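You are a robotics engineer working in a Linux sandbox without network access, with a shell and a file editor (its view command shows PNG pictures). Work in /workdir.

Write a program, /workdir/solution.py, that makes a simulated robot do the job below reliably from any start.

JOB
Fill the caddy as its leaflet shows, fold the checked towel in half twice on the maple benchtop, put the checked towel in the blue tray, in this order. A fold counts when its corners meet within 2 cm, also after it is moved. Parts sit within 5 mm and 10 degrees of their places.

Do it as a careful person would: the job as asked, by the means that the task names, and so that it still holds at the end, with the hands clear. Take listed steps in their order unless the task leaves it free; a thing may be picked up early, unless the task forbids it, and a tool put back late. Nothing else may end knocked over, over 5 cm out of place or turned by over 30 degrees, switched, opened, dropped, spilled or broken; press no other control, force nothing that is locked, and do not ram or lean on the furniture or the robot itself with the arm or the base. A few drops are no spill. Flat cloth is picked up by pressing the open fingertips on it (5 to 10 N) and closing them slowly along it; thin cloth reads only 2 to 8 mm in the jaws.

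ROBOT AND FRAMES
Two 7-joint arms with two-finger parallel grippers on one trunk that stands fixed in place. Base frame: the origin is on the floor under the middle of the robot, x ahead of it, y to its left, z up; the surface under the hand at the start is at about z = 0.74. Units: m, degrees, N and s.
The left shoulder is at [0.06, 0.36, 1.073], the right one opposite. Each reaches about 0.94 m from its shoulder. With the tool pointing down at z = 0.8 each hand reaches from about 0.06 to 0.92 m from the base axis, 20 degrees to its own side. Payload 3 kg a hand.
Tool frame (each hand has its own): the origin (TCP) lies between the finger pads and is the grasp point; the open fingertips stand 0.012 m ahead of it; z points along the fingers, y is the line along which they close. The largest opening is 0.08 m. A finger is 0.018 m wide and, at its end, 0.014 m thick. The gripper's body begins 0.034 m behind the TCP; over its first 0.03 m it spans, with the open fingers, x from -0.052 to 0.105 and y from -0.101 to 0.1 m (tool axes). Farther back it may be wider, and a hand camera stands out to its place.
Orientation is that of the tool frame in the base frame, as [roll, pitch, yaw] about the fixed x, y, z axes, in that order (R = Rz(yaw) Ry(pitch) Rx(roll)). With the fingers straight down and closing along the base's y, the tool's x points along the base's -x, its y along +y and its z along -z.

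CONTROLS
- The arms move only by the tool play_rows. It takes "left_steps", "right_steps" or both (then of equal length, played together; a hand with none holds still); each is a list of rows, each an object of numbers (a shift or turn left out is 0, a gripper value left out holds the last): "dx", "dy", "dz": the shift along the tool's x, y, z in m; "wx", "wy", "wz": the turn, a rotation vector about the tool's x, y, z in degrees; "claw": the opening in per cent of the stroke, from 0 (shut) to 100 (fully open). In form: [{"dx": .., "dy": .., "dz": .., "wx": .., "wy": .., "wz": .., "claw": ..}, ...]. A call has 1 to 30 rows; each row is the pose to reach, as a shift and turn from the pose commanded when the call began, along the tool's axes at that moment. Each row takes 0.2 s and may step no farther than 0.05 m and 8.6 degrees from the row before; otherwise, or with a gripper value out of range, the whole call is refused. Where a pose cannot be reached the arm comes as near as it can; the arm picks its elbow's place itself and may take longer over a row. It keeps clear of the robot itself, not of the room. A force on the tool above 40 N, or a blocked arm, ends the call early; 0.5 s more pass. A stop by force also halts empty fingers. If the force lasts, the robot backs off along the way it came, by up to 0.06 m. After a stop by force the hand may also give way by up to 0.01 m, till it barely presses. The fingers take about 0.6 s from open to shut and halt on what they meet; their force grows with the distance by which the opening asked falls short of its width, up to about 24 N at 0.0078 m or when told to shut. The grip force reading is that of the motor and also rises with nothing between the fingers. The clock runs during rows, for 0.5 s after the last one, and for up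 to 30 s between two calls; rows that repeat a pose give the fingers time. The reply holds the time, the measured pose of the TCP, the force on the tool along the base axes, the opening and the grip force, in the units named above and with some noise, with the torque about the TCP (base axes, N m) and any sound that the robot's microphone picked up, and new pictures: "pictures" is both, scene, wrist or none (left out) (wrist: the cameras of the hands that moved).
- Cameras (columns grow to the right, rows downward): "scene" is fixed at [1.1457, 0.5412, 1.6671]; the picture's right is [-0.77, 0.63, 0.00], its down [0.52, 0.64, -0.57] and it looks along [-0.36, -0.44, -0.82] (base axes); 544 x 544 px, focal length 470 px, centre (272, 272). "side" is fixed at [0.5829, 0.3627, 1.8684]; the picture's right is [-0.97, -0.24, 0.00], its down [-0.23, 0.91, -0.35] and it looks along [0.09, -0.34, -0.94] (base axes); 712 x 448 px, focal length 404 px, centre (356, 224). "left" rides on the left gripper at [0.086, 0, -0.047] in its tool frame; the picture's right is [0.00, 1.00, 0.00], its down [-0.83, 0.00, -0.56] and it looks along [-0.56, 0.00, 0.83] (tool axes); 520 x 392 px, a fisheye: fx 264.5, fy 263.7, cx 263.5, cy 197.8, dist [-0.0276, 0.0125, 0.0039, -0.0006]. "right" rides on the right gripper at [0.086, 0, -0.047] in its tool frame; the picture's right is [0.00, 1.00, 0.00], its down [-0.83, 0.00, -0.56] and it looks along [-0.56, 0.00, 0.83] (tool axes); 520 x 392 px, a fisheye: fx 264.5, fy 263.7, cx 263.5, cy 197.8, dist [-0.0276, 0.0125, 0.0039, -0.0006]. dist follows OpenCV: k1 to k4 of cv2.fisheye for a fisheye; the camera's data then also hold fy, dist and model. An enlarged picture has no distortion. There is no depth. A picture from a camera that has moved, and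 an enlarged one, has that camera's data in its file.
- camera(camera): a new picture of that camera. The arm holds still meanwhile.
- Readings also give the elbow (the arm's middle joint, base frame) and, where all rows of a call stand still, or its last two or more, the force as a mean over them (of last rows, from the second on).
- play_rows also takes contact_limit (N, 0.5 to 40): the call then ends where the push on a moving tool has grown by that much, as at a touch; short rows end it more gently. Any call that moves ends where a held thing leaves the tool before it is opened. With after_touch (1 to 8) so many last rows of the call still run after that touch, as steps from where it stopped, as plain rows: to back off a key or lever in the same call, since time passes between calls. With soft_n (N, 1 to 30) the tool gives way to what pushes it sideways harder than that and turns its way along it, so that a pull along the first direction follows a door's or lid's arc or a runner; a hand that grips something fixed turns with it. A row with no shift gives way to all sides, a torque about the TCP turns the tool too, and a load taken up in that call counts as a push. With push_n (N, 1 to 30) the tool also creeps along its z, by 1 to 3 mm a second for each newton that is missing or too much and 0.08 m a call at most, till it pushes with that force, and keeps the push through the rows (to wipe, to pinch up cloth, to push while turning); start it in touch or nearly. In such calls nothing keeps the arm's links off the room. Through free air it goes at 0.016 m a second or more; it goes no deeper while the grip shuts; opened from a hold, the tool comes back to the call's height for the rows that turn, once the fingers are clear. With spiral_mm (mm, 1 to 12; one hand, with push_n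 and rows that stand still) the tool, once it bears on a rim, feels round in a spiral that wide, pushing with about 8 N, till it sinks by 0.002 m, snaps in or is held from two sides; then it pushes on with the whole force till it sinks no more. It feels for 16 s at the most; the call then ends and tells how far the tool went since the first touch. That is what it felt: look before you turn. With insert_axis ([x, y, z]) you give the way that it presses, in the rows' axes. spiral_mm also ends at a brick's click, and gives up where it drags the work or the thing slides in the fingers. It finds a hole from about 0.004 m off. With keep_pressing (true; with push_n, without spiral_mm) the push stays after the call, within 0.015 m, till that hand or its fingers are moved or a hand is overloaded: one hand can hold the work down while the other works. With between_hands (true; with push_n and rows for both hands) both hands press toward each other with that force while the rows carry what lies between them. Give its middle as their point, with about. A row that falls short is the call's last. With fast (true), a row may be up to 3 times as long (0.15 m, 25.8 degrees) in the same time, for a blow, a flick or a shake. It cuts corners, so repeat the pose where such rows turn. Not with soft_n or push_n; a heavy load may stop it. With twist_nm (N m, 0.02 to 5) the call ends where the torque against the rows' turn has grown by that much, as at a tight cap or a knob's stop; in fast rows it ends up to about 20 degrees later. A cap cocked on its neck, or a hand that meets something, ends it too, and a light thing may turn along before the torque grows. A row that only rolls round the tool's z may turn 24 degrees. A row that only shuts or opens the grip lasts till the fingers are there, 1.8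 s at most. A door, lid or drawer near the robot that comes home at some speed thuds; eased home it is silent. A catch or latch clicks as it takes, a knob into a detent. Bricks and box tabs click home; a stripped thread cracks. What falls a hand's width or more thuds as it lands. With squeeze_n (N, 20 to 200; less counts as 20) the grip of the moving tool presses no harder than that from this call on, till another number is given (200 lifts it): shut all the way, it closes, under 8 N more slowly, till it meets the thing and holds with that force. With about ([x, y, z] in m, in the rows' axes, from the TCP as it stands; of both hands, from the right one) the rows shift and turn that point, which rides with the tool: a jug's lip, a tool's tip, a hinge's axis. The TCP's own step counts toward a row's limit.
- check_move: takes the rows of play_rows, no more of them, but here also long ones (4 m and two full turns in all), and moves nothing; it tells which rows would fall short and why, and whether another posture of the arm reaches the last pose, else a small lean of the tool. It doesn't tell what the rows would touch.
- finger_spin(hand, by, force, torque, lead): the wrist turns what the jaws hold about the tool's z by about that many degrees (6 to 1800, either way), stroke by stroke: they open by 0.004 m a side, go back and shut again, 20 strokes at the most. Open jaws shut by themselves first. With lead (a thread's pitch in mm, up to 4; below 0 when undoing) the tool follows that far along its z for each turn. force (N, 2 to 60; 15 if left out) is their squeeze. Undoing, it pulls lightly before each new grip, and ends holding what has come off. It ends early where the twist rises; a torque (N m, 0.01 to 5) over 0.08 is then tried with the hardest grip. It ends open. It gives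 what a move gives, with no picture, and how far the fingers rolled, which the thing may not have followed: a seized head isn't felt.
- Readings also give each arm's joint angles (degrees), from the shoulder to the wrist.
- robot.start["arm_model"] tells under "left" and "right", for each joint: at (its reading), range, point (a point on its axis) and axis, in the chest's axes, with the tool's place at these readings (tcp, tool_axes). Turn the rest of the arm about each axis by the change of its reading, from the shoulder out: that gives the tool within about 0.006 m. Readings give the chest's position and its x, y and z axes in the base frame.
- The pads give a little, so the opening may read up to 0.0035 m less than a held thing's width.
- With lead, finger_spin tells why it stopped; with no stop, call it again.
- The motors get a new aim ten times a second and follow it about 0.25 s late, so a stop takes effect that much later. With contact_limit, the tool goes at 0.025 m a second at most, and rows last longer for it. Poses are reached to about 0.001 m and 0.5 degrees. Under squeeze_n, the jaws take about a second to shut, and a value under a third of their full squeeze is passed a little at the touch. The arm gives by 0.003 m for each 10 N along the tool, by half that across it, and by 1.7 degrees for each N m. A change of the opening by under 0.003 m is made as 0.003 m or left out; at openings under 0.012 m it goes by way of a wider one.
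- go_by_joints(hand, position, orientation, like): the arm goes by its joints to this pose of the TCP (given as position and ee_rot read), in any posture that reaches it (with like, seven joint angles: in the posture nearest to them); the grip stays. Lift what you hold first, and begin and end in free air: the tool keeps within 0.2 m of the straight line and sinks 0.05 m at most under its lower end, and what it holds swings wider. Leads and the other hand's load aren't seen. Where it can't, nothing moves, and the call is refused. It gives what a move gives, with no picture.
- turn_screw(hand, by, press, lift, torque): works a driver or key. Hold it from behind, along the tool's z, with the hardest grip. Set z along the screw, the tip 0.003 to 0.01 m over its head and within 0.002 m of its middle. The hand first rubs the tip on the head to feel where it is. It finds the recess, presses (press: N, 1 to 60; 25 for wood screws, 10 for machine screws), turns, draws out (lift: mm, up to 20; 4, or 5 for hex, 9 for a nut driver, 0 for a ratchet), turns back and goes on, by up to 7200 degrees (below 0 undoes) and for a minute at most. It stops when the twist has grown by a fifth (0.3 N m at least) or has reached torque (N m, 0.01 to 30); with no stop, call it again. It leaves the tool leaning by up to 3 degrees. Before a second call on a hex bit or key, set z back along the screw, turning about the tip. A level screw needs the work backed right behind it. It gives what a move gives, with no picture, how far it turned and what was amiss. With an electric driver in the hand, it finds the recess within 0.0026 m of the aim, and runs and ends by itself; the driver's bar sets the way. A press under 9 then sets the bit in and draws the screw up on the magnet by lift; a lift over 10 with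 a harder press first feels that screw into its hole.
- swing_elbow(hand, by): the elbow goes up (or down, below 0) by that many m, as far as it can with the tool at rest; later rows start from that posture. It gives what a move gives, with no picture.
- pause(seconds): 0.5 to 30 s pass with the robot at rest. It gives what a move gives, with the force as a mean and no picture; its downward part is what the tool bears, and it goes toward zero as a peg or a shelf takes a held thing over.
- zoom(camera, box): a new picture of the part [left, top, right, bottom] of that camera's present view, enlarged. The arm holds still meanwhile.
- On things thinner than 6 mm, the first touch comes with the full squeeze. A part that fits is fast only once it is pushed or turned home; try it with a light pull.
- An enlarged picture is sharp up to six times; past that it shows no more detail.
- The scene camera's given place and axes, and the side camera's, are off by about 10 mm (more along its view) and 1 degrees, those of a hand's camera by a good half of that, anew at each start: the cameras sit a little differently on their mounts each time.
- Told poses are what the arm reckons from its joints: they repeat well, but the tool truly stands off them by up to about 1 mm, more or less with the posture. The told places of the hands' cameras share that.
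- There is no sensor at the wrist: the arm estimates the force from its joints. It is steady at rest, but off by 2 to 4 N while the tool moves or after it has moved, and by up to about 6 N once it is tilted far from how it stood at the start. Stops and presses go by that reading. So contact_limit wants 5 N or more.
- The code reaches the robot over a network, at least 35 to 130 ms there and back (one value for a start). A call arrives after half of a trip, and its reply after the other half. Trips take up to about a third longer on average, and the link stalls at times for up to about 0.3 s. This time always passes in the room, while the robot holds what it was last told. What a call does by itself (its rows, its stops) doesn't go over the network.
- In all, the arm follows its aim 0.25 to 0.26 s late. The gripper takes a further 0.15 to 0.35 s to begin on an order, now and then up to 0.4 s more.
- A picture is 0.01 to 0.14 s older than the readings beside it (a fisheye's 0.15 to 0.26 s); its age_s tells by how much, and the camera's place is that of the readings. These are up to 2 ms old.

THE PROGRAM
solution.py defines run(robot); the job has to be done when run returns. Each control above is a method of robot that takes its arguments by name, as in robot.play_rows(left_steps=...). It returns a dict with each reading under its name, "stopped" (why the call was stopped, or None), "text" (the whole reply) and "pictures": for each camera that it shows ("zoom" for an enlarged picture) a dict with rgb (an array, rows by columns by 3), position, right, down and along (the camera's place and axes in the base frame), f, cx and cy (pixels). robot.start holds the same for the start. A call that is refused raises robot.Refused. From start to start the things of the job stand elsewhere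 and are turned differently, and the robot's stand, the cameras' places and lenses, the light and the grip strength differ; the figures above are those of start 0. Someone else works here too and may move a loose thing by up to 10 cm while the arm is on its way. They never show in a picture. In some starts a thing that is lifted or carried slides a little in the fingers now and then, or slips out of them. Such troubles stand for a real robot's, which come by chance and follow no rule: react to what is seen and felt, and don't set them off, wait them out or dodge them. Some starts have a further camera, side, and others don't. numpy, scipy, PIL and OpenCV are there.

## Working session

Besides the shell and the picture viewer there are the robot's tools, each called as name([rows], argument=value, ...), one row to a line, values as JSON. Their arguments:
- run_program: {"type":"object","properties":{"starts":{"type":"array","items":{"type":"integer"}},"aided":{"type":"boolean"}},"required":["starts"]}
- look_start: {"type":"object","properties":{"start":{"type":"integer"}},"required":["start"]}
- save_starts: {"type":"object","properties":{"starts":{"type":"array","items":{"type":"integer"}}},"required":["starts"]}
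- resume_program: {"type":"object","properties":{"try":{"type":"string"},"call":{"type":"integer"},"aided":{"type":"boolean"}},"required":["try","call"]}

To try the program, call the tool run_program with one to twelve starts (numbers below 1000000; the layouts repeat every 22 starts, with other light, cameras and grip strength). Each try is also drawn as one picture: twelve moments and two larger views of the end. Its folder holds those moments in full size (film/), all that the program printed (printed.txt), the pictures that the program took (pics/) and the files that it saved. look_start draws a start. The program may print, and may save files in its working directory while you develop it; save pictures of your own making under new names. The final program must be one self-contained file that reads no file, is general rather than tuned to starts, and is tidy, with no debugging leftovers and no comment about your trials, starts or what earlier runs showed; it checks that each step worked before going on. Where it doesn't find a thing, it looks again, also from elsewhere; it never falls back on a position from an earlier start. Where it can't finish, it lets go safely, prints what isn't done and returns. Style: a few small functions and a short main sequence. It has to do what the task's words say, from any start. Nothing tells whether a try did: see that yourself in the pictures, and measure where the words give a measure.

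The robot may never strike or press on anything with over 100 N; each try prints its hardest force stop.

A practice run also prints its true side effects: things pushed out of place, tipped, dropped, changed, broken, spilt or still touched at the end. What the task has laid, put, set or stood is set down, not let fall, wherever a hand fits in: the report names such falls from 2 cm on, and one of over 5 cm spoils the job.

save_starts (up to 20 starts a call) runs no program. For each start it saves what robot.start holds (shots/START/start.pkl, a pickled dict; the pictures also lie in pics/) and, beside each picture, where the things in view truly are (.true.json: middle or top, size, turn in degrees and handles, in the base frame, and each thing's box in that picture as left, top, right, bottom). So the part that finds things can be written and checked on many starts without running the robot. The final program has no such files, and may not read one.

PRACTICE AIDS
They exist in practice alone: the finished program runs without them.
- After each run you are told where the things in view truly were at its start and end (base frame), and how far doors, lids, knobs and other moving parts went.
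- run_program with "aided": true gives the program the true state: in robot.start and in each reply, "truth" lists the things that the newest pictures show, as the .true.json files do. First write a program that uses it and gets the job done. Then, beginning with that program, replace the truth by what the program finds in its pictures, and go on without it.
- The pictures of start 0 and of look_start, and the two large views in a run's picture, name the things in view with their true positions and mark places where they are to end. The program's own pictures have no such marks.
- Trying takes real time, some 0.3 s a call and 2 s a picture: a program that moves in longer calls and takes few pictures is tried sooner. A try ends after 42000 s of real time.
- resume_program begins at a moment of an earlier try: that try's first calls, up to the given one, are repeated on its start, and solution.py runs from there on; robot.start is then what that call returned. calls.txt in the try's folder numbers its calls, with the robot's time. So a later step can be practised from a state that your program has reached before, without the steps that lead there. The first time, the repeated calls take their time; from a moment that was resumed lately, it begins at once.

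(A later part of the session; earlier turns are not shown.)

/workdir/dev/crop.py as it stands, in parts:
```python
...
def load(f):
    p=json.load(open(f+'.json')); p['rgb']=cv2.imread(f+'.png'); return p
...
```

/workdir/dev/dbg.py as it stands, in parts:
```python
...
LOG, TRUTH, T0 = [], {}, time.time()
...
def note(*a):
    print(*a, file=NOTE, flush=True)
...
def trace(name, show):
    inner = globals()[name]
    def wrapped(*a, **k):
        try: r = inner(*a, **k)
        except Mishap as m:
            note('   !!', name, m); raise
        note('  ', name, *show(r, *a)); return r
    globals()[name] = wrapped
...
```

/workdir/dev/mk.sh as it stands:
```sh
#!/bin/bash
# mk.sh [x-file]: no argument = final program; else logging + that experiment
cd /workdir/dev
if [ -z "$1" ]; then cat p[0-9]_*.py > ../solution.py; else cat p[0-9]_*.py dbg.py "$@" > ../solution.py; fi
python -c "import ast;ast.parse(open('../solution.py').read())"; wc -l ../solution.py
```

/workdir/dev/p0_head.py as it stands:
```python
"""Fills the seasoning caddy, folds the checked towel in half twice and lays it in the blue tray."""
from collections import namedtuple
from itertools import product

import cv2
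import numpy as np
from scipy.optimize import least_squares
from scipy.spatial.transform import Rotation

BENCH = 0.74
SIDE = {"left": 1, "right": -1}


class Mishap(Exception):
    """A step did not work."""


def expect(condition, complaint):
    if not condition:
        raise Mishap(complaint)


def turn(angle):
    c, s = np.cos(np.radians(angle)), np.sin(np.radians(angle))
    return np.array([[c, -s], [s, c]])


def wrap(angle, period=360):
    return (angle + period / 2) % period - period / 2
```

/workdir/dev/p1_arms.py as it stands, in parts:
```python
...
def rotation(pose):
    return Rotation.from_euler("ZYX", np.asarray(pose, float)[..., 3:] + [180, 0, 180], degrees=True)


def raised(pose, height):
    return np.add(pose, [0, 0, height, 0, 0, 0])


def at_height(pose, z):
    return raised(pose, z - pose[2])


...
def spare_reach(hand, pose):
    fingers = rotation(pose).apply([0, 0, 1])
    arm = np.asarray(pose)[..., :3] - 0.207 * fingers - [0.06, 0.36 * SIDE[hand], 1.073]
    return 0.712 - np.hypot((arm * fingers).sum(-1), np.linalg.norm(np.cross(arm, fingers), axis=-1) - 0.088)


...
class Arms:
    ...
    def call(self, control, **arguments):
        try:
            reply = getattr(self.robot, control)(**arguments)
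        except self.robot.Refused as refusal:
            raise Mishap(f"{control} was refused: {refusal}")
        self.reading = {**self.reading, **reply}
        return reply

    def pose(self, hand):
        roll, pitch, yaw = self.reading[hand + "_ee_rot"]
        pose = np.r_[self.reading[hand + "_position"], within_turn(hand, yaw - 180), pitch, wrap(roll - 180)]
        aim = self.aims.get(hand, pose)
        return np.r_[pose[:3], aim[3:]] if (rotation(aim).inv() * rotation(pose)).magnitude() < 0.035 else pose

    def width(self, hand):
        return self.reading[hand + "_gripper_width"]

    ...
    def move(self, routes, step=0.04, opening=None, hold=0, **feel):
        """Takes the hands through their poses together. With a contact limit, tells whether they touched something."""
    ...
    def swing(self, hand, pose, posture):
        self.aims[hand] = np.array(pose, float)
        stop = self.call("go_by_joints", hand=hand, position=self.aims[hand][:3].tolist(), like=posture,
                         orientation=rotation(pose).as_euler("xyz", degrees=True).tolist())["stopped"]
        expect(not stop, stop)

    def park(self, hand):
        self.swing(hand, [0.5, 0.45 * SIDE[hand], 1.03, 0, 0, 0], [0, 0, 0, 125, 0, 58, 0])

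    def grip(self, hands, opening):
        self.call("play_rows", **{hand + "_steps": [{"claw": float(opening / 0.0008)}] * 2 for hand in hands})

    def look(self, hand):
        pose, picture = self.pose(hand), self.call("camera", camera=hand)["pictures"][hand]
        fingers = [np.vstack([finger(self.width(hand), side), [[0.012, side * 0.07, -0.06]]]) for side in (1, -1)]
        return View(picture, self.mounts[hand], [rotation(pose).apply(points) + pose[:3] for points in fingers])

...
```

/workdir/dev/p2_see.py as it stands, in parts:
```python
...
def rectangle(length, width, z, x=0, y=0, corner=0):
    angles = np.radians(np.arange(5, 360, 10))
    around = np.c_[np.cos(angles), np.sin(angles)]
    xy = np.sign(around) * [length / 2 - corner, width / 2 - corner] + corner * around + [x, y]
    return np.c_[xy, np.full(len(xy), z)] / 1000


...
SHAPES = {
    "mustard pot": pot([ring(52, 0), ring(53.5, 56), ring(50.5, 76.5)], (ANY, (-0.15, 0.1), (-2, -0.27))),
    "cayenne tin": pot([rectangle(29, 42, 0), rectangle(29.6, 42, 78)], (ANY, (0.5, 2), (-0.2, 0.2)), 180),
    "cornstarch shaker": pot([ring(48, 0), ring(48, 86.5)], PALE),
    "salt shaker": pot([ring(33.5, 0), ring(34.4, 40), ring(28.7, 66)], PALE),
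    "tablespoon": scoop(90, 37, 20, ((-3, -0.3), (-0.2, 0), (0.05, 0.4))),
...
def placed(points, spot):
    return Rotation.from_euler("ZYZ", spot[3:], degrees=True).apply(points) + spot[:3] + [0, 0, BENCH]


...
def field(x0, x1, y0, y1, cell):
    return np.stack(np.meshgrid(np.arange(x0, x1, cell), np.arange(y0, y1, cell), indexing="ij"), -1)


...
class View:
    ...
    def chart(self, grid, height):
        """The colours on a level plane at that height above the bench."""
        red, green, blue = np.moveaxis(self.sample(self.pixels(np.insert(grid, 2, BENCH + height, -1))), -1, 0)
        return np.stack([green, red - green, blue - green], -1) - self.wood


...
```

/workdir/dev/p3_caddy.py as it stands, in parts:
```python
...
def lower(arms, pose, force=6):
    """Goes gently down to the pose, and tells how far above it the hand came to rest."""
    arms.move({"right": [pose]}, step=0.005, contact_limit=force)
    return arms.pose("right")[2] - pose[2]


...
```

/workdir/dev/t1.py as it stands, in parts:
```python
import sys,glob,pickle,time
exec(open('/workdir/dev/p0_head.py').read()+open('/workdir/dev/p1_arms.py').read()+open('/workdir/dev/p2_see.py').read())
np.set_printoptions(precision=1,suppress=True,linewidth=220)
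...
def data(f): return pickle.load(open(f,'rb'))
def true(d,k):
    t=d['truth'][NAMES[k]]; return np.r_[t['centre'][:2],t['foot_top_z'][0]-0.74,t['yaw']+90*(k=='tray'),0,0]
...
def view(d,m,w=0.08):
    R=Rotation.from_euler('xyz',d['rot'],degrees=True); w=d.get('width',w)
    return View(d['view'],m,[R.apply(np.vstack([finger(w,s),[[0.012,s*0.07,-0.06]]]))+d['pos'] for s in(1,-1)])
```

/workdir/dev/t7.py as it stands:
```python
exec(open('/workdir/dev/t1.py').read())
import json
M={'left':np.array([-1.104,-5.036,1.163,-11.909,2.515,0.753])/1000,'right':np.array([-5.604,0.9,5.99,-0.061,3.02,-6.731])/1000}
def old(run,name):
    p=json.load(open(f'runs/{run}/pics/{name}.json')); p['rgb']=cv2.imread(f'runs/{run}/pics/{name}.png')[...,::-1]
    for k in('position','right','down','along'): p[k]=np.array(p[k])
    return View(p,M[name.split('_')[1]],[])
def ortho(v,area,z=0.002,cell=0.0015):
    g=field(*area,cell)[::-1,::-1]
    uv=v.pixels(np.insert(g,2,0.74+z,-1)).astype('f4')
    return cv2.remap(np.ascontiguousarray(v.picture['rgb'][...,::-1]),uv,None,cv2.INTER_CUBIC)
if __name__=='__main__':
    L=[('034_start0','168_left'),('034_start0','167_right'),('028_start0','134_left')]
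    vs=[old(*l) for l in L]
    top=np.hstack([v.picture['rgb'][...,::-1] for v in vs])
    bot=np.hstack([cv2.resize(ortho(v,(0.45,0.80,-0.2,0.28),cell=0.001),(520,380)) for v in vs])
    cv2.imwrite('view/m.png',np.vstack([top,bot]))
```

View /workdir/view/m.png

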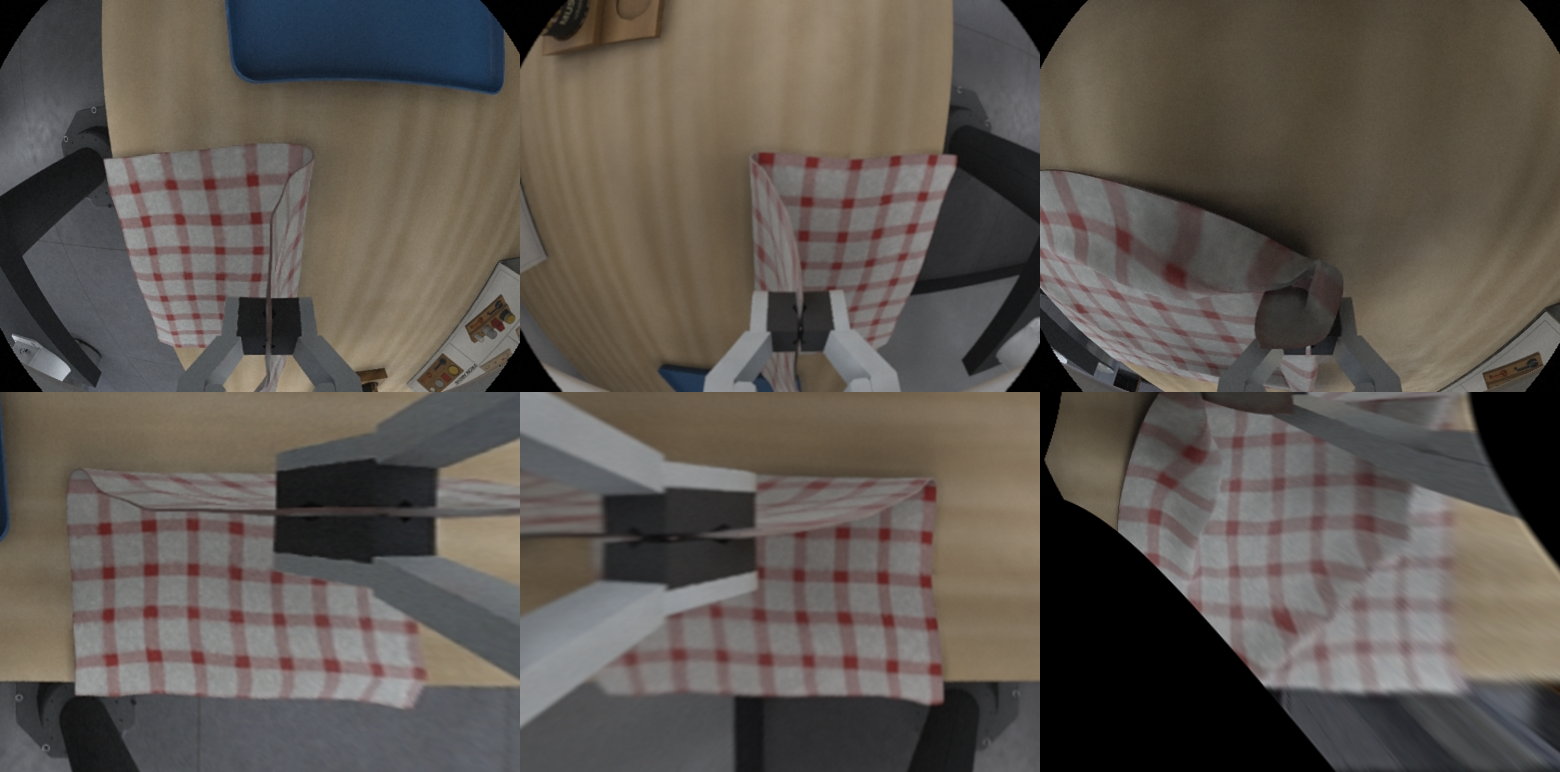

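```bash
cd /workdir; cat > dev/t8.py <<'EOF'
exec(open('/workdir/dev/t1.py').read())
import json
np.set_printoptions(precision=3)
for s in range(22):
    T={}
    for f in glob.glob(f'shots/{s}/pics/*.true.json'):
        j=json.load(open(f)); 
        for t in (j['things'] if isinstance(j,dict) else j): T[t['name']]=t
    if not T: print(s,'none'); continue
    c=T['seasoning caddy']; t=T['blue tray']
    cs=np.r_[c['centre'][:2],0,c['yaw'],0,0]; ts=np.r_[t['centre'][:2],0,t['yaw']+90,0,0]
    cp=placed(rectangle(260,136,0),cs); tp=placed(SHAPES['tray'].lines[0],ts)
    m=placed(np.array([-0.0896,0.03,0]),cs)
    print(s,'caddy',cp[cp[:,1].argmax(),:2],'mustard',m[:2],'tray',tp[tp[:,1].argmin(),:2],'mid',round((cp[:,1].max()+tp[:,1].min())/2,3),'gap',round(tp[:,1].min()-cp[:,1].max(),3),'tray c',ts[[0,1,3]], 'near',tp[:,0].min().round(3))
for f in sorted(glob.glob('runs/045_*/data.pkl'))[:6]:
    D=data(f)
    r=[d for d in D if d['cam']=='right'][-1]; l=D[-1]
    for d in (l,r):
        v=view(d,d['mount'])
        ch=v.chart(field(0.62,0.80,0.13,0.19,0.002),0.002).reshape(-1,3); ch=ch[np.isfinite(ch[:,0])]
        fl=v.chart(field(0.46,0.51,-0.1,0.2,0.002),0.0).reshape(-1,3); fl=fl[np.isfinite(fl[:,0])]
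        w=v.chart(field(0.55,0.60,-0.1,0.05,0.002),0.0).reshape(-1,3); w=w[np.isfinite(w[:,0])]
        np.set_printoptions(precision=2)
        print(f[9:15],d['cam'][0],'towel',*np.percentile(ch,[2,50,98],axis=0).T,'floor',*np.percentile(fl,[2,98],axis=0).T,'wood b',np.percentile(w[:,2],[2,98]))
EOF
python dev/t8.py
```

```text
0 caddy [ 0.8   -0.215] mustard [ 0.893 -0.265] tray [0.675 0.268] mid 0.027 gap 0.483 tray c [0.786 0.396 5.   ] near 0.64Traceback (most recent call last):
  File "/workdir/dev/t8.py", line 10, in <module>
    c=T['seasoning caddy']; t=T['blue tray']
                              ~^^^^^^^^^^^^^
KeyError: 'blue tray'
```

```bash
cd /workdir; ls shots shots/1 shots/1/pics; python - <<'EOF'
import json,glob
for f in glob.glob('/workdir/shots/1/pics/*.true.json'):
    j=json.load(open(f)); print(f,[t['name'] for t in (j['things'] if isinstance(j,dict) else j)])
EOF
```

```text
shots:
0
1
10
11
12
13
14
15
16
17
18
19
2
20
21
22
23
24
25
3
4
5
6
7
8
9

shots/1:
pics
start.pkl

shots/1/pics:
000_left.json
000_left.png
000_left.true.json
000_right.json
000_right.png
000_right.true.json
000_scene.json
000_scene.png
000_scene.true.json
000_side.json
000_side.png
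000_side.true.json
/workdir/shots/1/pics/000_side.true.json ['seasoning caddy', 'wholegrain mustard pot', 'cayenne tin', 'cornstarch shaker', 'small salt shaker', 'tablespoon scoop', 'teaspoon scoop', 'checked towel', 'maple benchtop', 'linen tray']
/workdir/shots/1/pics/000_scene.true.json ['seasoning caddy', 'wholegrain mustard pot', 'cayenne tin', 'cornstarch shaker', 'small salt shaker', 'tablespoon scoop', 'teaspoon scoop', 'checked towel', 'maple benchtop', 'linen tray']
/workdir/shots/1/pics/000_right.true.json ['seasoning caddy', 'wholegrain mustard pot', 'cayenne tin', 'cornstarch shaker', 'small salt shaker', 'tablespoon scoop', 'teaspoon scoop', 'checked towel', 'maple benchtop', 'linen tray']
/workdir/shots/1/pics/000_left.true.json ['seasoning caddy', 'wholegrain mustard pot', 'cayenne tin', 'cornstarch shaker', 'small salt shaker', 'tablespoon scoop', 'teaspoon scoop', 'checked towel', 'maple benchtop', 'linen tray']
```

```bash
cd /workdir; sed -i "s/t=T\['blue tray'\]/tn=[k for k in T if 'tray' in k]; t=T[tn[0]]; print(tn,t['size'],end=' ')/" dev/t8.py; python dev/t8.py
```

```text
['linen tray', 'blue tray'] [0.223, 0.263] Traceback (most recent call last):
  File "/workdir/dev/t8.py", line 11, in <module>
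    cs=np.r_[c['centre'][:2],0,c['yaw'],0,0]; ts=np.r_[t['centre'][:2],0,t['yaw']+90,0,0]
                                                       ~^^^^^^^^^^
KeyError: 'centre'
```

```bash
cd /workdir; python - <<'EOF'
import json,glob
for s in (0,1,2,3):
  for f in glob.glob(f'/workdir/shots/{s}/pics/000_scene.true.json'):
    j=json.load(open(f)); print(s,[t for t in (j['things'] if isinstance(j,dict) else j) if 'tray' in t['name']])
EOF
grep -h '^tray' runs/045_*/note.txt
```

```text
0 [{'name': 'linen tray', 'top': [0.786, 0.396, 0.744], 'size': [0.223, 0.263], 'yaw': -85.0}, {'name': 'blue tray', 'centre': [0.786, 0.396, 0.75], 'size': [0.235, 0.275, 0.02], 'yaw': -85.0, 'tilt': 0, 'foot_top_z': [0.74, 0.76], 'box': [280, 329, 451, 500]}]
1 [{'name': 'linen tray', 'top': [0.862, 0.413, 0.744], 'size': [0.223, 0.263], 'yaw': -119.0}]
2 [{'name': 'linen tray', 'top': [0.789, 0.417, 0.744], 'size': [0.223, 0.263], 'yaw': -80.0}]
3 [{'name': 'linen tray', 'top': [0.817, 0.377, 0.744], 'size': [0.223, 0.263], 'yaw': -87.0}, {'name': 'blue tray', 'centre': [0.817, 0.377, 0.75], 'size': [0.235, 0.275, 0.02], 'yaw': -87.0, 'tilt': 0, 'foot_top_z': [0.74, 0.76], 'box': [199, 174, 312, 234]}]
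tray err [1.3, 0.7, 0.0] -0.6 0 [ -1.104  -5.036   1.163 -11.909   2.515   0.753] [-5.604  0.9    5.99  -0.061  3.02  -6.731]
tray err [2.2, -2.9, 0.0] -0.7 0 [ 0.173 -1.906 -8.211  1.592  1.565 18.465] [ 1.277 -3.616  3.614 -3.84   5.267  3.637]
tray err [0.6, 0.9, 0.0] -0.4 0 [ 2.609 -4.02  -3.923 -2.261 -2.86  10.343] [ 4.189  1.183 -0.703  2.173  0.729 -8.147]
tray err [1.0, -0.4, 0.0] -0.5 0 [ 7.156  4.488 -6.111 -6.499 -3.109  5.926] [  0.315   2.501 -14.085  13.105  -1.035   4.8  ]
tray err [0.1, 1.1, 0.0] -0.2 0 [-1.671  2.053 -3.591  2.682  0.727 17.139] [  3.444   2.304 -10.77    0.326  -6.273  -2.156]
tray err [0.5, -0.3, 0.0] -0.4 0 [ -0.314  -2.807 -15.498  -5.96   -0.328   2.292] [  2.948   2.284 -16.083  -1.262   3.729   9.944]
```

```bash
cd /workdir; sed -i "s/tn=\[k for k in T if 'tray' in k\]; t=T\[tn\[0\]\]; print(tn,t\['size'\],end=' ')/t=T['linen tray']; t['centre']=t['top']/" dev/t8.py; python dev/t8.py
```

```text
0 caddy [ 0.8   -0.215] mustard [ 0.893 -0.265] tray [0.675 0.268] mid 0.027 gap 0.483 tray c [0.786 0.396 5.   ] near 0.64
1 caddy [ 0.894 -0.126] mustard [ 0.86  -0.169] tray [0.917 0.25 ] mid 0.062 gap 0.375 tray c [  0.862   0.413 -29.   ] near 0.691
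2 caddy [ 0.907 -0.186] mustard [ 0.871 -0.228] tray [0.686 0.28 ] mid 0.047 gap 0.466 tray c [ 0.789  0.417 10.   ] near 0.636
3 caddy [ 0.881 -0.179] mustard [ 0.851 -0.226] tray [0.701 0.253] mid 0.037 gap 0.433 tray c [0.817 0.377 3.   ] near 0.674
4 caddy [ 0.782 -0.135] mustard [ 0.875 -0.185] tray [0.858 0.224] mid 0.045 gap 0.359 tray c [ 0.745  0.35  -4.   ] near 0.601
5 caddy [ 0.895 -0.143] mustard [ 0.864 -0.189] tray [0.645 0.27 ] mid 0.063 gap 0.413 tray c [0.749 0.403 8.   ] near 0.599
6 caddy [ 0.805 -0.154] mustard [ 0.891 -0.215] tray [0.775 0.255] mid 0.05 gap 0.409 tray c [ 0.865  0.4   15.   ] near 0.706
7 caddy [ 0.898 -0.196] mustard [ 0.862 -0.238] tray [0.699 0.26 ] mid 0.032 gap 0.455 tray c [ 0.757  0.422 28.   ] near 0.586
8 caddy [ 0.885 -0.207] mustard [ 0.853 -0.252] tray [0.931 0.294] mid 0.044 gap 0.501 tray c [  0.836   0.436 -13.   ] near 0.679
9 caddy [ 0.773 -0.18 ] mustard [ 0.871 -0.222] tray [0.814 0.23 ] mid 0.025 gap 0.41 tray c [  0.739   0.385 -22.   ] near 0.573
10 caddy [ 0.807 -0.212] mustard [ 0.898 -0.267] tray [0.597 0.282] mid 0.035 gap 0.494 tray c [0.713 0.406 3.   ] near 0.57
11 caddy [ 0.9   -0.152] mustard [ 0.868 -0.197] tray [0.699 0.253] mid 0.051 gap 0.405 tray c [ 0.792  0.397 14.   ] near 0.634
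12 caddy [ 0.895 -0.15 ] mustard [ 0.861 -0.194] tray [0.695 0.277] mid 0.064 gap 0.427 tray c [0.806 0.405 5.   ] near 0.66
13 caddy [ 0.9  -0.19] mustard [ 0.87  -0.237] tray [0.825 0.266] mid 0.038 gap 0.457 tray c [  0.725   0.405 -11.   ] near 0.571
14 caddy [ 0.887 -0.197] mustard [ 0.859 -0.244] tray [0.84  0.257] mid 0.03 gap 0.454 tray c [ 0.738  0.392 -9.   ] near 0.586
15 caddy [ 0.895 -0.13 ] mustard [ 0.86  -0.173] tray [0.95  0.229] mid 0.05 gap 0.359 tray c [ 0.839  0.357 -5.   ] near 0.693
16 caddy [ 0.889 -0.183] mustard [ 0.863 -0.232] tray [0.884 0.246] mid 0.032 gap 0.429 tray c [  0.806   0.4   -21.   ] near 0.641
17 caddy [ 0.905 -0.19 ] mustard [ 0.871 -0.233] tray [0.907 0.283] mid 0.047 gap 0.472 tray c [  0.843   0.443 -26.   ] near 0.674
18 caddy [ 0.764 -0.144] mustard [ 0.86  -0.188] tray [0.72  0.273] mid 0.065 gap 0.416 tray c [0.824 0.406 8.   ] near 0.674
19 caddy [ 0.789 -0.133] mustard [ 0.885 -0.178] tray [0.792 0.23 ] mid 0.049 gap 0.362 tray c [  0.731   0.391 -27.   ] near 0.561
20 caddy [ 0.809 -0.137] mustard [ 0.895 -0.198] tray [0.912 0.237] mid 0.05 gap 0.374 tray c [  0.832   0.39  -20.   ] near 0.667
21 caddy [ 0.833 -0.141] mustard [ 0.913 -0.211] tray [0.729 0.216] mid 0.038 gap 0.357 tray c [ 0.832  0.353 10.   ] near 0.679
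start0 l towel [-0.92 -0.08  0.19] [-0.11  0.01  0.67] [0.15 0.17 0.19] floor [-1.39 -0.27] [-0.15 -0.1 ] [0.18 0.25] wood b [-0.01  0.04]
start0 r towel [-0.96 -0.25  0.04] [-0.11  0.02  0.56] [0.15 0.17 0.18] floor [-1.37 -0.44] [-0.14 -0.1 ] [0.19 0.24] wood b [-0.03  0.04]
start1 l towel [-0.96 -0.1   0.14] [-0.11  0.01  0.68] [0.15 0.18 0.18] floor [-1.46 -0.34] [-0.15 -0.1 ] [0.19 0.23] wood b [-0.02  0.03]
start1 r towel [-0.88 -0.14  0.09] [-0.12 -0.    0.54] [0.16 0.18 0.19] floor [-1.34 -0.47] [-0.14 -0.09] [0.19 0.23] wood b [-0.02  0.03]
start2 l towel [-0.89 -0.05  0.2 ] [-0.12  0.01  0.67] [0.15 0.18 0.19] floor [-1.39 -0.28] [-0.17 -0.09] [0.18 0.27] wood b [-0.02  0.03]
start2 r towel [-0.85 -0.11  0.12] [-0.12 -0.    0.55] [0.16 0.18 0.19] floor [-1.27 -0.39] [-0.15 -0.1 ] [0.2  0.24] wood b [-0.02  0.03]
start3 l towel [-0.97 -0.1   0.15] [-0.12  0.01  0.72] [0.14 0.18 0.19] floor [-1.6  -0.64] [-0.17 -0.1 ] [0.19 0.26] wood b [-0.02  0.03]
start3 r towel [-0.92 -0.14  0.08] [-0.12 -0.01  0.59] [0.15 0.18 0.19] floor [-1.51 -0.64] [-0.15 -0.09] [0.18 0.25] wood b [-0.03  0.03]
start5 l towel [-0.92 -0.08  0.16] [-0.11  0.    0.68] [0.15 0.18 0.18] floor [-1.55 -0.56] [-0.15 -0.1 ] [0.19 0.24] wood b [-0.02  0.03]
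start5 r towel [-1.   -0.19  0.03] [-0.12 -0.    0.61] [0.16 0.18 0.19] floor [-1.52 -0.64] [-0.14 -0.1 ] [0.19 0.24] wood b [-0.02  0.02]
start7 l towel [-0.84 -0.01  0.22] [-0.12  0.    0.64] [0.16 0.18 0.19] floor [-1.34  0.05] [-0.15 -0.09] [0.19 0.23] wood b [-0.02  0.02]
start7 r towel [-0.83 -0.1   0.12] [-0.13 -0.01  0.53] [0.17 0.19 0.2 ] floor [-1.29 -0.19] [-0.15 -0.09] [0.18 0.25] wood b [-0.03  0.02]
```

```bash
cd /workdir
cat > dev/t9.py <<'EOF'
src=open('/workdir/dev/t7.py').read(); exec(src[:src.index("if __name__")])
np.set_printoptions(precision=4)
def towel(view, edge, height=0.002):
    grid = field(edge + 0.005, 1.05, -0.3, 0.6, 0.001)
    chart = view.chart(grid, height)
    cloth = cv2.morphologyEx((abs(chart[..., 2] - 0.2) < 0.11).astype(np.uint8), cv2.MORPH_OPEN, np.ones((5, 5)))
    labels = cv2.connectedComponents(cloth)[1]
    red = labels[(cloth > 0) & (chart[..., 1] > 0.3)]
    chosen = labels == np.bincount(red).argmax()
    return grid[chosen], chart[chosen][:, 1]
def fc(view, side, edge, height, CHECK=0.04):
    points, redness = towel(view, edge, height)
    near = points[:, 0] < edge + 0.0045 + 2 * CHECK
    x, out, redness = points[near, 0], side * points[near, 1], redness[near]
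    rows = np.unique(x)
    border = np.polyfit(rows, [out[x == row].max() for row in rows], 1)
    strip = np.polyval(border, x) - out < CHECK
    wave = ((redness[strip] - redness[strip].mean()) * np.exp(2j * np.pi * x[strip] / CHECK)).mean()
    return 0.54+wrap(np.angle(wave) / 2 / np.pi * CHECK-0.54,CHECK), side * np.polyval(border, 0.51), abs(wave)
for run,name in [('034_start0','161_right'),('034_start0','162_left'),('034_start0','167_right'),('034_start0','168_left')]:
    print(run,name,np.array(fc(old(run,name),SIDE[name.split('_')[1]],0.53,0.002)))
import os
for r in ('029','030','031','032','033'):
    fs=sorted(os.path.basename(f)[:-4] for f in glob.glob(f'runs/{r}_start0/pics/*.png') if 'zoom' not in f and 'scene' not in f)
    for n in fs[:3]:
        v=old(r+'_start0',n)
        try: print(r,n,v.picture['position'],np.array(fc(v,SIDE[n.split('_')[1]],0.53,0.002)))
        except Exception as e: print(r,n,e)
    print(*[l[:120] for l in open(f'runs/{r}_start0/printed.txt') if l.startswith('0 towel')][-1:])
# pitch
D=data('runs/045_start2/data.pkl'); d=D[-1]; v=view(d,d['mount'])
g=field(0.60,0.88,0.15,0.2,0.001); r=v.chart(g,0.002)[...,1].mean(1); x=g[:,0,0]
print('pitch across',max(np.arange(0.036,0.044,0.0001),key=lambda p:abs(((r-r.mean())*np.hanning(len(r))*np.exp(2j*np.pi*x/p)).sum())))
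EOF
python dev/t9.py; grep peak runs/034_start0/printed.txt | cut -c1-130
```

```text
034_start0 161_right [ 0.5279 -0.1047  0.0623]
034_start0 162_left [0.5433 0.2162 0.0656]
034_start0 167_right [ 0.5454 -0.1142  0.0616]
034_start0 168_left [0.5529 0.2086 0.0647]
029 135_left [0.815  0.2429 0.8272] [ 0.5504 -0.0556  0.0215]
029 139_right [ 0.8256 -0.1553  0.8097] [0.5476 0.3715 0.0013]
029 140_left [0.8324 0.2429 0.8153] [ 0.5349 -0.1524  0.0119]
0 towel [[0.835, -0.107, 0.759], [0.52, -0.105, 0.74], [0.517, 0.212, 0.741], [0.816, 0.171, 0.784]] 0.88 0.784 {}

030 164_left [0.6891 0.2814 0.9636] [0.5335 0.2098 0.0637]
030 169_right [ 0.6897 -0.1792  0.9671] [ 0.5253 -0.1169  0.0626]
030 170_left [0.6898 0.2783 0.9679] [0.5286 0.204  0.0673]



033 136_left [0.8147 0.2429 0.8273] [ 0.5504 -0.054   0.0216]
033 146_right [ 0.4339 -0.168   0.8887] [ 0.5354 -0.1103  0.0601]
033 147_left [0.4336 0.2712 0.8894] [0.5335 0.2111 0.0576]
0 towel [[0.806, -0.112, 0.746], [0.514, -0.106, 0.735], [0.511, 0.21, 0.735], [0.817, 0.178, 0.787]] 0.87 0.787 {}

pitch across 0.03920000000000009
peak towel [[0.511, -0.102, 0.71], [0.684, -0.106, 0.91], [0.684, 0.209, 0.915], [0.51, 0.213, 0.731]] 0.55 0.916 {}
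peak towel [[0.509, -0.109, 0.737], [0.684, -0.107, 0.911], [0.684, 0.209, 0.916], [0.517, 0.206, 0.736]] 0.56 0.917 {}
```

```bash
cd /workdir; cat > dev/p4_towel.py <<'EOF'

# The towel. Before each fold its near hem hangs a little over the bench's edge, so that the jaws can take it by its faces.

CHECK, HALF_WIDTH = 0.0392, 0.157
MARGINS = {"free": 0.0365, "other": 0.023}  # from each short hem to the first red stripe
OVERHANG, JAWS_OUT, INSET = 0.021, 0.015, 0.016
ELBOW_OUT = [-40, 60, 58, 140, -145, 65, 35]
Lane = namedtuple("Lane", "edge middle")


def free_lane(view, caddy, tray):
    """The bench's front edge, and the middle of the room between the caddy and the tray."""
    grid = field(0.45, 0.65, -0.2, 0.3, 0.001)
    wood = (np.abs(view.chart(grid, 0)[..., 2]) < 0.09).mean(1)
    right, left = (placed(np.vstack(SHAPES[name].lines), spot)[:, 1] for name, spot in (("caddy", caddy), ("tray", tray)))
    return Lane(grid[np.argmax(wood > wood.max() / 2), 0, 0], np.clip((right.max() + left.min()) / 2, 0.01, 0.08))


def towel(view, lane, height=0.002):
    """The points of the bench that the towel covers, and the redness of each."""
    grid = field(lane.edge + 0.005, 1.05, -0.3, 0.65, 0.001)
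    chart = view.chart(grid, height)
    cloth = cv2.morphologyEx((np.abs(chart[..., 2] - 0.2) < 0.11).astype(np.uint8), cv2.MORPH_OPEN, np.ones((5, 5)))
    patches = cv2.connectedComponents(cloth)[1]
    checks = patches[(cloth > 0) & (chart[..., 1] > 0.3)]
    expect(len(checks) > 150, "the towel was not seen")
    chosen = patches == np.bincount(checks).argmax()
    return grid[chosen], chart[chosen][:, 1]


def outermost(view, lane, direction, height=0.002):
    points = towel(view, lane, height)[0]
    return points[np.argmax(points @ turn(direction)[:, 0])]


def front_corner(view, lane, side, hem, overhang=OVERHANG, height=0.002):
    """Where a drooping corner would lie if it were flat. The checks on the bench tell how far its hem reaches."""
    points, redness = towel(view, lane, height)
    near = points[:, 0] < lane.edge + 0.005 + 2 * CHECK
    x, out, redness = points[near, 0], side * points[near, 1], redness[near]
    rows = np.unique(x)
    expect(len(rows) > 70, "the towel does not reach the bench's edge")
    border = np.polyfit(rows, [out[x == row].max() - 0.003 for row in rows], 1)
    strip = np.polyval(border, x) - out < CHECK
    stripe = np.angle((redness[strip] - redness[strip].mean()) @ np.exp(2j * np.pi * x[strip] / CHECK)) * CHECK / (2 * np.pi)
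    expected = lane.edge - overhang
    end = expected + wrap(stripe - MARGINS[hem] - expected, CHECK)
    return np.array([end, side * np.polyval(border, end)])


def bearing(vector):
    return np.degrees(np.arctan2(vector[1], vector[0]))


def leaning(hand, x, y, z, yaw):
    """The most upright pose in which the hand reaches that far."""
    axis = np.cross([x - 0.06, y - 0.36 * SIDE[hand], 0], [0, 0, 1])
    for lean in range(0, 61, 2):
        tilted = Rotation.from_rotvec(axis / np.linalg.norm(axis) * lean, degrees=True) * rotation([0, 0, 0, yaw, 0, 0])
        angles = wrap(tilted.as_euler("ZYX", degrees=True) - [180 + yaw, 0, 180]) + [yaw, 0, 0]
        if spare_reach(hand, np.r_[x, y, z, angles]) > 0.008:
            break
    return np.r_[x, y, z, angles]


def facing(hand, x, y, z, tilt):
    """A pose with the camera on the outer side and the fingers tilted forward, splayed a little to spare the wrist."""
    splay = turn(tilt) @ [9, 0]
    return np.array([x, y, z, SIDE[hand] * (splay[1] - 90), -splay[0], -SIDE[hand] * tilt])


def level(x, y, z, spin=0):
    return np.array([x, y, z, 90, spin, 90])


def draw(arms, routes, step=0.02, hold=0):
    """Moves hands that hold the towel."""
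    arms.move(routes, step=step, hold=hold)
    expect(all(arms.width(hand) > 0.001 for hand in routes), "the towel has slipped out")


def draw_hem(arms, origins, stations, **options):
    """Moves both hands through stations of forward shift, height and tilt."""
    draw(arms, {hand: [facing(hand, x + ahead, y, BENCH + height, tilt) for ahead, height, tilt in stations]
                for hand, (x, y) in origins.items()}, **options)


def pinch(arms, hand, pose, opening, slide):
    """Presses the open fingertips on the cloth and shuts them slowly along it. Tells whether they hold it."""
    arms.move({hand: [raised(pose, 0.012)]}, step=0.03, opening=opening)
    arms.move({hand: [raised(pose, -0.008)]}, step=0.004, contact_limit=5)
    rows = [{"claw": opening / 0.0008 * (1 - shut), "dy": -slide * shut} for shut in np.clip(np.arange(-2, 14) / 10, 0, 1).tolist()]
    arms.call("play_rows", push_n=7, **{hand + "_steps": rows})
    arms.move({hand: [raised(arms.pose(hand), 0.006)]}, hold=2)
    return arms.width(hand) > 0.001


def pinch_corner(arms, hand, lane, viewpoint, direction, grip, opening=0.036, slide=0, height=0.002):
    """Pinches the corner that points in the direction, at the pose which grip gives for it and the first view."""
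    for attempt in range(4):
        arms.move({hand: [at_height(arms.pose(hand), viewpoint[2]), viewpoint]}, opening=opening, hold=2)
        view = arms.look(hand)
        corner = outermost(view, lane, direction, height)
        arms.move({hand: [raised(grip(corner, view), 0.08)]}, hold=2)
        nearer = outermost(arms.look(hand), lane, direction, height)
        if np.linalg.norm(nearer - corner) < 0.015 and pinch(arms, hand, grip(nearer, view), opening, slide):
            return
    raise Mishap("the towel could not be pinched")


def spread(arms, lane, viewpoint):
    """Lifts the towel by the two corners of its free hem and drags it flat over the bench's edge."""
    along_hem, inward = 0.042, 0.032

    def near_grip(corner, view):
        heading = bearing(outermost(view, lane, 45) - corner)
        return leaning("right", *corner + turn(heading) @ [along_hem, -inward], BENCH + 0.013, heading)

    def far_grip(corner, view):
        heading = bearing(corner - arms.pose("right")[:2]) - 7
        return leaning("left", *corner + turn(heading) @ [-along_hem, -inward], BENCH + 0.013, heading - 180)

    pinch_corner(arms, "right", lane, viewpoint, 135, near_grip)
    draw(arms, {"right": [raised(arms.pose("right"), 0.02), [lane.edge + 0.095, 0.1, BENCH + 0.045, 15, 0, 0]]}, step=0.015)
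    pinch_corner(arms, "left", lane, [0.8, 0.24, 0.98, -160, -20, 0], 65, far_grip)
    stations = [(0.17, 0.1, 0.16, -60), (0.13, 0.06, 0.31, -30), (0.07, lane.middle, 0.4, 0), (-0.05, lane.middle, 0.38, 0),
                (-0.05, lane.middle, 0.19, 0), (0.09, lane.middle, 0.16, 0), (0.23, lane.middle, 0.09, 0),
                (0.285, lane.middle, 0.04, 0)]
    routes = {hand: [raised(arms.pose(hand), 0.035)] + [
        leaning(hand, *turn(angle) @ [0, side * (HALF_WIDTH - along_hem - 0.003)] + [lane.edge + ahead, y], BENCH + height, angle - 90 * side)
        for ahead, y, height, angle in stations] for hand, side in SIDE.items()}
    draw(arms, routes)
    draw(arms, {hand: [arms.pose(hand) + [0.012, 0, 0, 0, -15, 0]] for hand in SIDE}, step=0.008)
    arms.grip(SIDE, 0.04)
    arms.move({hand: [raised(arms.pose(hand), 0.06)] for hand in SIDE}, step=0.012)
    arms.move({hand: [facing(hand, lane.edge + 0.07, lane.middle + side * 0.14, BENCH + 0.18, 0)] for hand, side in SIDE.items()})


def see_corner(arms, hand, lane, y, hem, height=0.002):
    arms.swing(hand, facing(hand, lane.edge - 0.05, y, BENCH + 0.11, 50), ELBOW_OUT)
    return front_corner(arms.look(hand), lane, SIDE[hand], hem, height=height)


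def take_hem(arms, lane, places):
    """Shuts the jaws on the faces of the overhanging hem."""
    for stations, step in (([(-0.055, 0.02, 75), (-0.025, 0.005, 80)], 0.04), ([(0, 0.003, 80)], 0.01)):
        arms.move({hand: [facing(hand, lane.edge - JAWS_OUT + ahead, y, BENCH + height, tilt) for ahead, height, tilt in stations]
                   for hand, y in places.items()}, step=step, opening=0.045)
    arms.grip(places, 0)


def lay_tail(arms, lane, origins):
    """Hangs the towel in front of the bench and drags it on until its tail overhangs just enough. Gives the tail's corners."""
    draw_hem(arms, origins, [(0, 0.06, 60), (0.02, 0.21, 20), (-0.05, 0.39, 0), (-0.05, 0.19, 0), (0.09, 0.16, 0)], step=0.03)
    origins = {hand: np.add(origins[hand], [-0.005 * side, 0]) for hand, side in SIDE.items()}
    expected = OVERHANG + 0.008
    for _ in range(4):
        draw_hem(arms, origins, [(0.25, 0.11, 10), (0.307, 0.075, 20), (0.307, 0.075, 20), (0.24, 0.135, 10), (0.155, 0.17, 0)], hold=2)
        tail = {hand: front_corner(arms.look(hand), lane, side, "free", expected) for hand, side in SIDE.items()}
        excess = {hand: lane.edge - OVERHANG - tail[hand][0] for hand in SIDE}
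        if max(excess.values()) < 0.004:
            break
        origins, expected = {hand: origins[hand] + [0.9 * excess[hand], 0] for hand in SIDE}, OVERHANG
    return tail


def fold_forward(arms, lane):
    """The first fold: the near corners are lifted, and come down on the far ones. Gives the lower layer's corners."""
    held = {hand: see_corner(arms, hand, lane, lane.middle + side * 0.14, "other") for hand, side in SIDE.items()}
    leads = {hand: lane.edge - JAWS_OUT - held[hand][0] for hand in SIDE}
    expect(min(leads.values()) > -0.005, "the towel does not hang far enough over the edge")
    places = {hand: held[hand][1] - side * INSET for hand, side in SIDE.items()}
    take_hem(arms, lane, places)
    tail = lay_tail(arms, lane, {hand: [lane.edge - leads[hand], places[hand]] for hand in SIDE})
    shift = np.mean([tail[hand][1] - held[hand][1] for hand in SIDE]) + 0.006
    goals = {hand: [tail[hand][0] + leads[hand] + 0.007 - 0.0035 * side, places[hand] + shift] for hand, side in SIDE.items()}
    draw_hem(arms, goals, [(0.105, 0.15, 25), (0.045, 0.1, 50)], step=0.015)
    draw_hem(arms, goals, [(0.012, 0.055, 65), (0, 0.025, 72)], step=0.009)
    arms.grip(SIDE, 0.012)
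    arms.move({hand: [arms.pose(hand) + [-0.04, 0, 0.005, 0, 0, 0]] for hand in SIDE}, step=0.008)
    return tail


def fold_sideways(arms, lane, lower):
    """The second fold: the right pair of corners is turned over onto the left pair, while the left hand leads the crease."""
    upper = {hand: see_corner(arms, hand, lane, lower[hand][1] - side * INSET, "other", 0.005) for hand, side in SIDE.items()}
    expect(all(np.linalg.norm(upper[hand] - lower[hand]) < 0.018 for hand in SIDE), "the first fold is askew")
    start = np.array([lane.edge - JAWS_OUT, upper["right"][1] + 0.014])
    shift = (upper["left"] + lower["left"] - upper["right"] - lower["right"]) / 2
    end = np.array([start[0] + shift[0] + 0.004, upper["left"][1] - 0.031])
    arms.move({"right": [level(start[0] - 0.045, start[1], BENCH + 0.01)]}, opening=0.04)
    arms.move({"right": [level(*start, BENCH + 0.004)]}, step=0.01)
    arms.grip(["right"], 0)
    pinch_corner(arms, "left", lane, [lane.edge + 0.14, start[1] + 0.05, 0.93, -180, 0, 0], -45,
                 lambda corner, view: np.r_[corner + [-0.025, 0.009], BENCH + 0.016, -180, 0, 0], 0.04, 0.02, 0.008)
    crease, middle = arms.pose("left"), (start + end) / 2
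    routes = {"right": [], "left": []}
    for share in np.linspace(0, 1, 25)[1:]:
        back, up = turn(180 * share)[:, 0]
        radius, far_radius = middle[1] - start[1], middle[1] + 0.003 - crease[1]
        routes["right"].append(level(start[0] + (end[0] - start[0]) * share, middle[1] - radius * back,
                                     BENCH + 0.008 + 0.016 * share + 0.9 * radius * up, -180 * share))
        routes["left"].append([crease[0], middle[1] + 0.003 - far_radius * back, BENCH + 0.02 + 0.015 * share + 0.9 * far_radius * up,
                               -180, 0, max(50 * share - 25, 0)])
    draw(arms, routes, step=0.04)
    arms.grip(["left"], 0.02)
    arms.move({"left": [arms.pose("left") + [0, 0.03, 0.02, 0, 0, 0], [lane.edge + 0.09, end[1] + 0.04, 0.92, -180, 0, 0]]}, step=0.015)
    arms.grip(["right"], 0.012)
    arms.move({"right": [arms.pose("right") - [0.04, 0, 0, 0, 0, 0]]}, step=0.008)
    arms.move({"right": [level(lane.edge - 0.07, 0.1, 0.85, -150), level(0.48, -0.25, 0.95)]})
    arms.park("right")
    return upper["left"]


def lay_in_tray(arms, lane, corner, tray):
    """Takes all four layers by their hem and lays them down in the tray, the crease first."""
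    inset = 0.05
    corner = see_corner(arms, "left", lane, corner[1] - inset, "free", 0.009)
    take_hem(arms, lane, {"left": corner[1] - inset})
    draw_hem(arms, {"left": [lane.edge, corner[1] - inset]}, [(0.02, 0.07, 55), (0.07, 0.16, 25), (0.13, 0.26, 5)])

    def over_tray(ahead, height, tilt):
        heading = wrap(tray[3], 180)
        place = tray[:2] + turn(heading) @ [ahead, HALF_WIDTH / 2 - inset]
        return facing("left", *place, BENCH + height, tilt) + [0, 0, 0, heading, 0, 0]

    draw(arms, {"left": [over_tray(-0.09, 0.26, 10)]}, step=0.03, hold=3)
    arms.look("left")
    draw(arms, {"left": [over_tray(0.075, 0.23, 40), over_tray(0.075, 0.18, 40), over_tray(0, 0.125, 25), over_tray(-0.065, 0.065, 25),
                         over_tray(-0.1, 0.03, 25)]}, step=0.013)
    arms.grip(["left"], 0.03)
    arms.move({"left": [over_tray(-0.115, 0.06, 25), over_tray(-0.1, 0.24, 10)]}, step=0.012, hold=2)
    arms.look("left")
EOF
python - <<'EOF'
import re
s=open('/workdir/dev/p1_arms.py').read()
s=s.replace("wrap(roll - 180)]\n        aim = self.aims.get(hand, pose)","wrap(roll - 180)]\n        aim = self.aims.get(hand, pose)")
open('/workdir/dev/p1_arms.py','w').write(s)
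EOF
cat >> dev/dbg.py <<'EOF'
def corners_now():
    t = TRUTH.get('checked towel')
    if not t: return ''
    c = np.array(t['own_corners']); flat = c.copy()
    over = (c[:, 0] < 0.53) & (c[:, 2] < 0.741)
    flat[over, 0] = 0.53 - np.hypot(0.53 - c[over, 0], 0.741 - c[over, 2]); flat[over, 2] = 0.741
    return np.round(flat * 1000).astype(int).tolist()
def spread_now():
    c = np.array(TRUTH['checked towel']['own_corners']); d = lambda i, j: int(round(1000 * np.linalg.norm(c[i] - c[j])))
    return 'pairs', [d(0, 1), d(3, 2), d(0, 3), d(1, 2), d(0, 2), d(1, 3)], 'top', TRUTH['checked towel']['top_z']
if 'front_corner' in globals():
    trace('front_corner', lambda r, *a: ((r * 1000).round(1), corners_now()))
    trace('outermost', lambda r, *a: ((r * 1000).round(1), corners_now()))
    trace('free_lane', lambda r, *a: (np.array(r),))
    trace('pinch', lambda r, arms, hand, pose, *a: (r, pose, arms.width(hand)))
    trace('draw', lambda r, arms, *a: (arms.reading['t'], arms.width('left'), arms.width('right')))
EOF
cat > dev/x2.py <<'EOF'
MOUNTS = {
 (0.786, 0.396): ([-1.104,-5.036,1.163,-11.909,2.515,0.753], [-5.604,0.9,5.99,-0.061,3.02,-6.731], [0.854,-0.351], None),
EOF
python - <<'EOF'
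import pickle,glob,numpy as np
out='KNOWN = {\n'
for f in sorted(glob.glob('/workdir/runs/045_*/data.pkl')):
    D=pickle.load(open(f,'rb')); T=D[-1]['truth']; r=[d for d in D if d['cam']=='right'][-1]
    c=T['seasoning caddy']; t=T['linen tray']
    out+=f"  {tuple(t['top'][:2])}: ({np.round(D[-1]['mount'],5).tolist()}, {np.round(r['mount'],5).tolist()}, {c['centre'][:2]+[0,c['yaw'],0,0]}, {t['top'][:2]+[0,t['yaw']+90,0,0]}),\n"
out+='''}
def restore(robot):
    arms = Arms(robot)
    arms.call('camera', camera='left'); arms.robot.camera
    r = arms.robot.camera(camera='scene'); tr = r['truth']
    top = [t for t in (tr['things'] if isinstance(tr, dict) else tr) if t['name'] == 'linen tray'][0]['top']
    left, right, caddy, tray = KNOWN[min(KNOWN, key=lambda k: np.hypot(k[0] - top[0], k[1] - top[1]))]
    arms.mounts = {'left': np.array(left), 'right': np.array(right)}
    return arms, np.array(caddy), np.array(tray)
'''
open('/workdir/dev/known.py','w').write(out); print(out)
EOF
cat > dev/x2.py <<'EOF'
@logged_run
def run(robot):
    arms, caddy, tray = restore(robot)
    arms.park("left")
    viewpoint = [0.62, 0.08, 1.02, 0, -8, 0]
    arms.move({"right": [viewpoint]}, opening=0.036, hold=2)
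    lane = free_lane(arms.look("right"), caddy, tray)
    try:
        spread(arms, lane, viewpoint)
        lower_ = fold_forward(arms, lane)
        corner = fold_sideways(arms, lane, lower_); note('FOLD2', *spread_now())
        lay_in_tray(arms, lane, corner, tray); note('END', *spread_now(), corners_now())
    except Mishap as m: print('FAILED', m)
EOF
dev/mk.sh known.py x2.py; tail -3 runs/045_start2/calls.txt; tail -3 runs/045_start1/calls.txt
```

```text
KNOWN = {
  (0.786, 0.396): ([-0.0011, -0.00504, 0.00116, -0.01191, 0.00252, 0.00075], [-0.0056, 0.0009, 0.00599, -6e-05, 0.00302, -0.00673], [0.855, -0.352, 0, -96.0, 0, 0], [0.786, 0.396, 0, 5.0, 0, 0]),
  (0.862, 0.413): ([0.00017, -0.00191, -0.00821, 0.00159, 0.00157, 0.01846], [0.00128, -0.00362, 0.00361, -0.00384, 0.00527, 0.00364], [0.838, -0.261, 0, -85.0, 0, 0], [0.862, 0.413, 0, -29.0, 0, 0]),
  (0.789, 0.417): ([0.00261, -0.00402, -0.00392, -0.00226, -0.00286, 0.01034], [0.00419, 0.00118, -0.0007, 0.00217, 0.00073, -0.00815], [0.846, -0.32, 0, -87.0, 0, 0], [0.789, 0.417, 0, 10.0, 0, 0]),
  (0.817, 0.377): ([0.00716, 0.00449, -0.00611, -0.0065, -0.00311, 0.00593], [0.00031, 0.0025, -0.01409, 0.0131, -0.00103, 0.0048], [0.838, -0.319, 0, -80.0, 0, 0], [0.817, 0.377, 0, 3.0, 0, 0]),
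  (0.749, 0.403): ([-0.00167, 0.00205, -0.00359, 0.00268, 0.00073, 0.01714], [0.00344, 0.0023, -0.01077, 0.00033, -0.00627, -0.00216], [0.848, -0.282, 0, -81.0, 0, 0], [0.749, 0.403, 0, 8.0, 0, 0]),
  (0.757, 0.422): ([-0.00031, -0.00281, -0.0155, -0.00596, -0.00033, 0.00229], [0.00295, 0.00228, -0.01608, -0.00126, 0.00373, 0.00994], [0.836, -0.329, 0, -87.0, 0, 0], [0.757, 0.422, 0, 28.0, 0, 0]),
}
def restore(robot):
    arms = Arms(robot)
    arms.call('camera', camera='left'); arms.robot.camera
    r = arms.robot.camera(camera='scene'); tr = r['truth']
    top = [t for t in (tr['things'] if isinstance(tr, dict) else tr) if t['name'] == 'linen tray'][0]['top']
    left, right, caddy, tray = KNOWN[min(KNOWN, key=lambda k: np.hypot(k[0] - top[0], k[1] - top[1]))]
    arms.mounts = {'left': np.array(left), 'right': np.array(right)}
    return arms, np.array(caddy), np.array(tray)

912 ../solution.py
117 237.3 s camera
118 243.0 s play_rows
119 243.1 s camera
118 243.4 s camera
119 249.2 s play_rows
120 249.3 s camera
```

```bash
cd /workdir; wc -l dev/p[0-9]_*.py dev/dbg.py; sed -i 's/def fold_sideways(arms, lane, lower)/def fold_sideways(arms, lane, under)/; s/lower\[hand\]/under[hand]/g; s/lower\["left"\]/under["left"]/; s/lower\["right"\]/under["right"]/' dev/p4_towel.py; sed -i "s/    arms.call('camera', camera='left'); arms.robot.camera//" dev/known.py; dev/mk.sh known.py x2.py
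```

```text
   31 dev/p0_head.py
  115 dev/p1_arms.py
  222 dev/p2_see.py
  211 dev/p3_caddy.py
  233 dev/p4_towel.py
   71 dev/dbg.py
  883 total
912 ../solution.py
```

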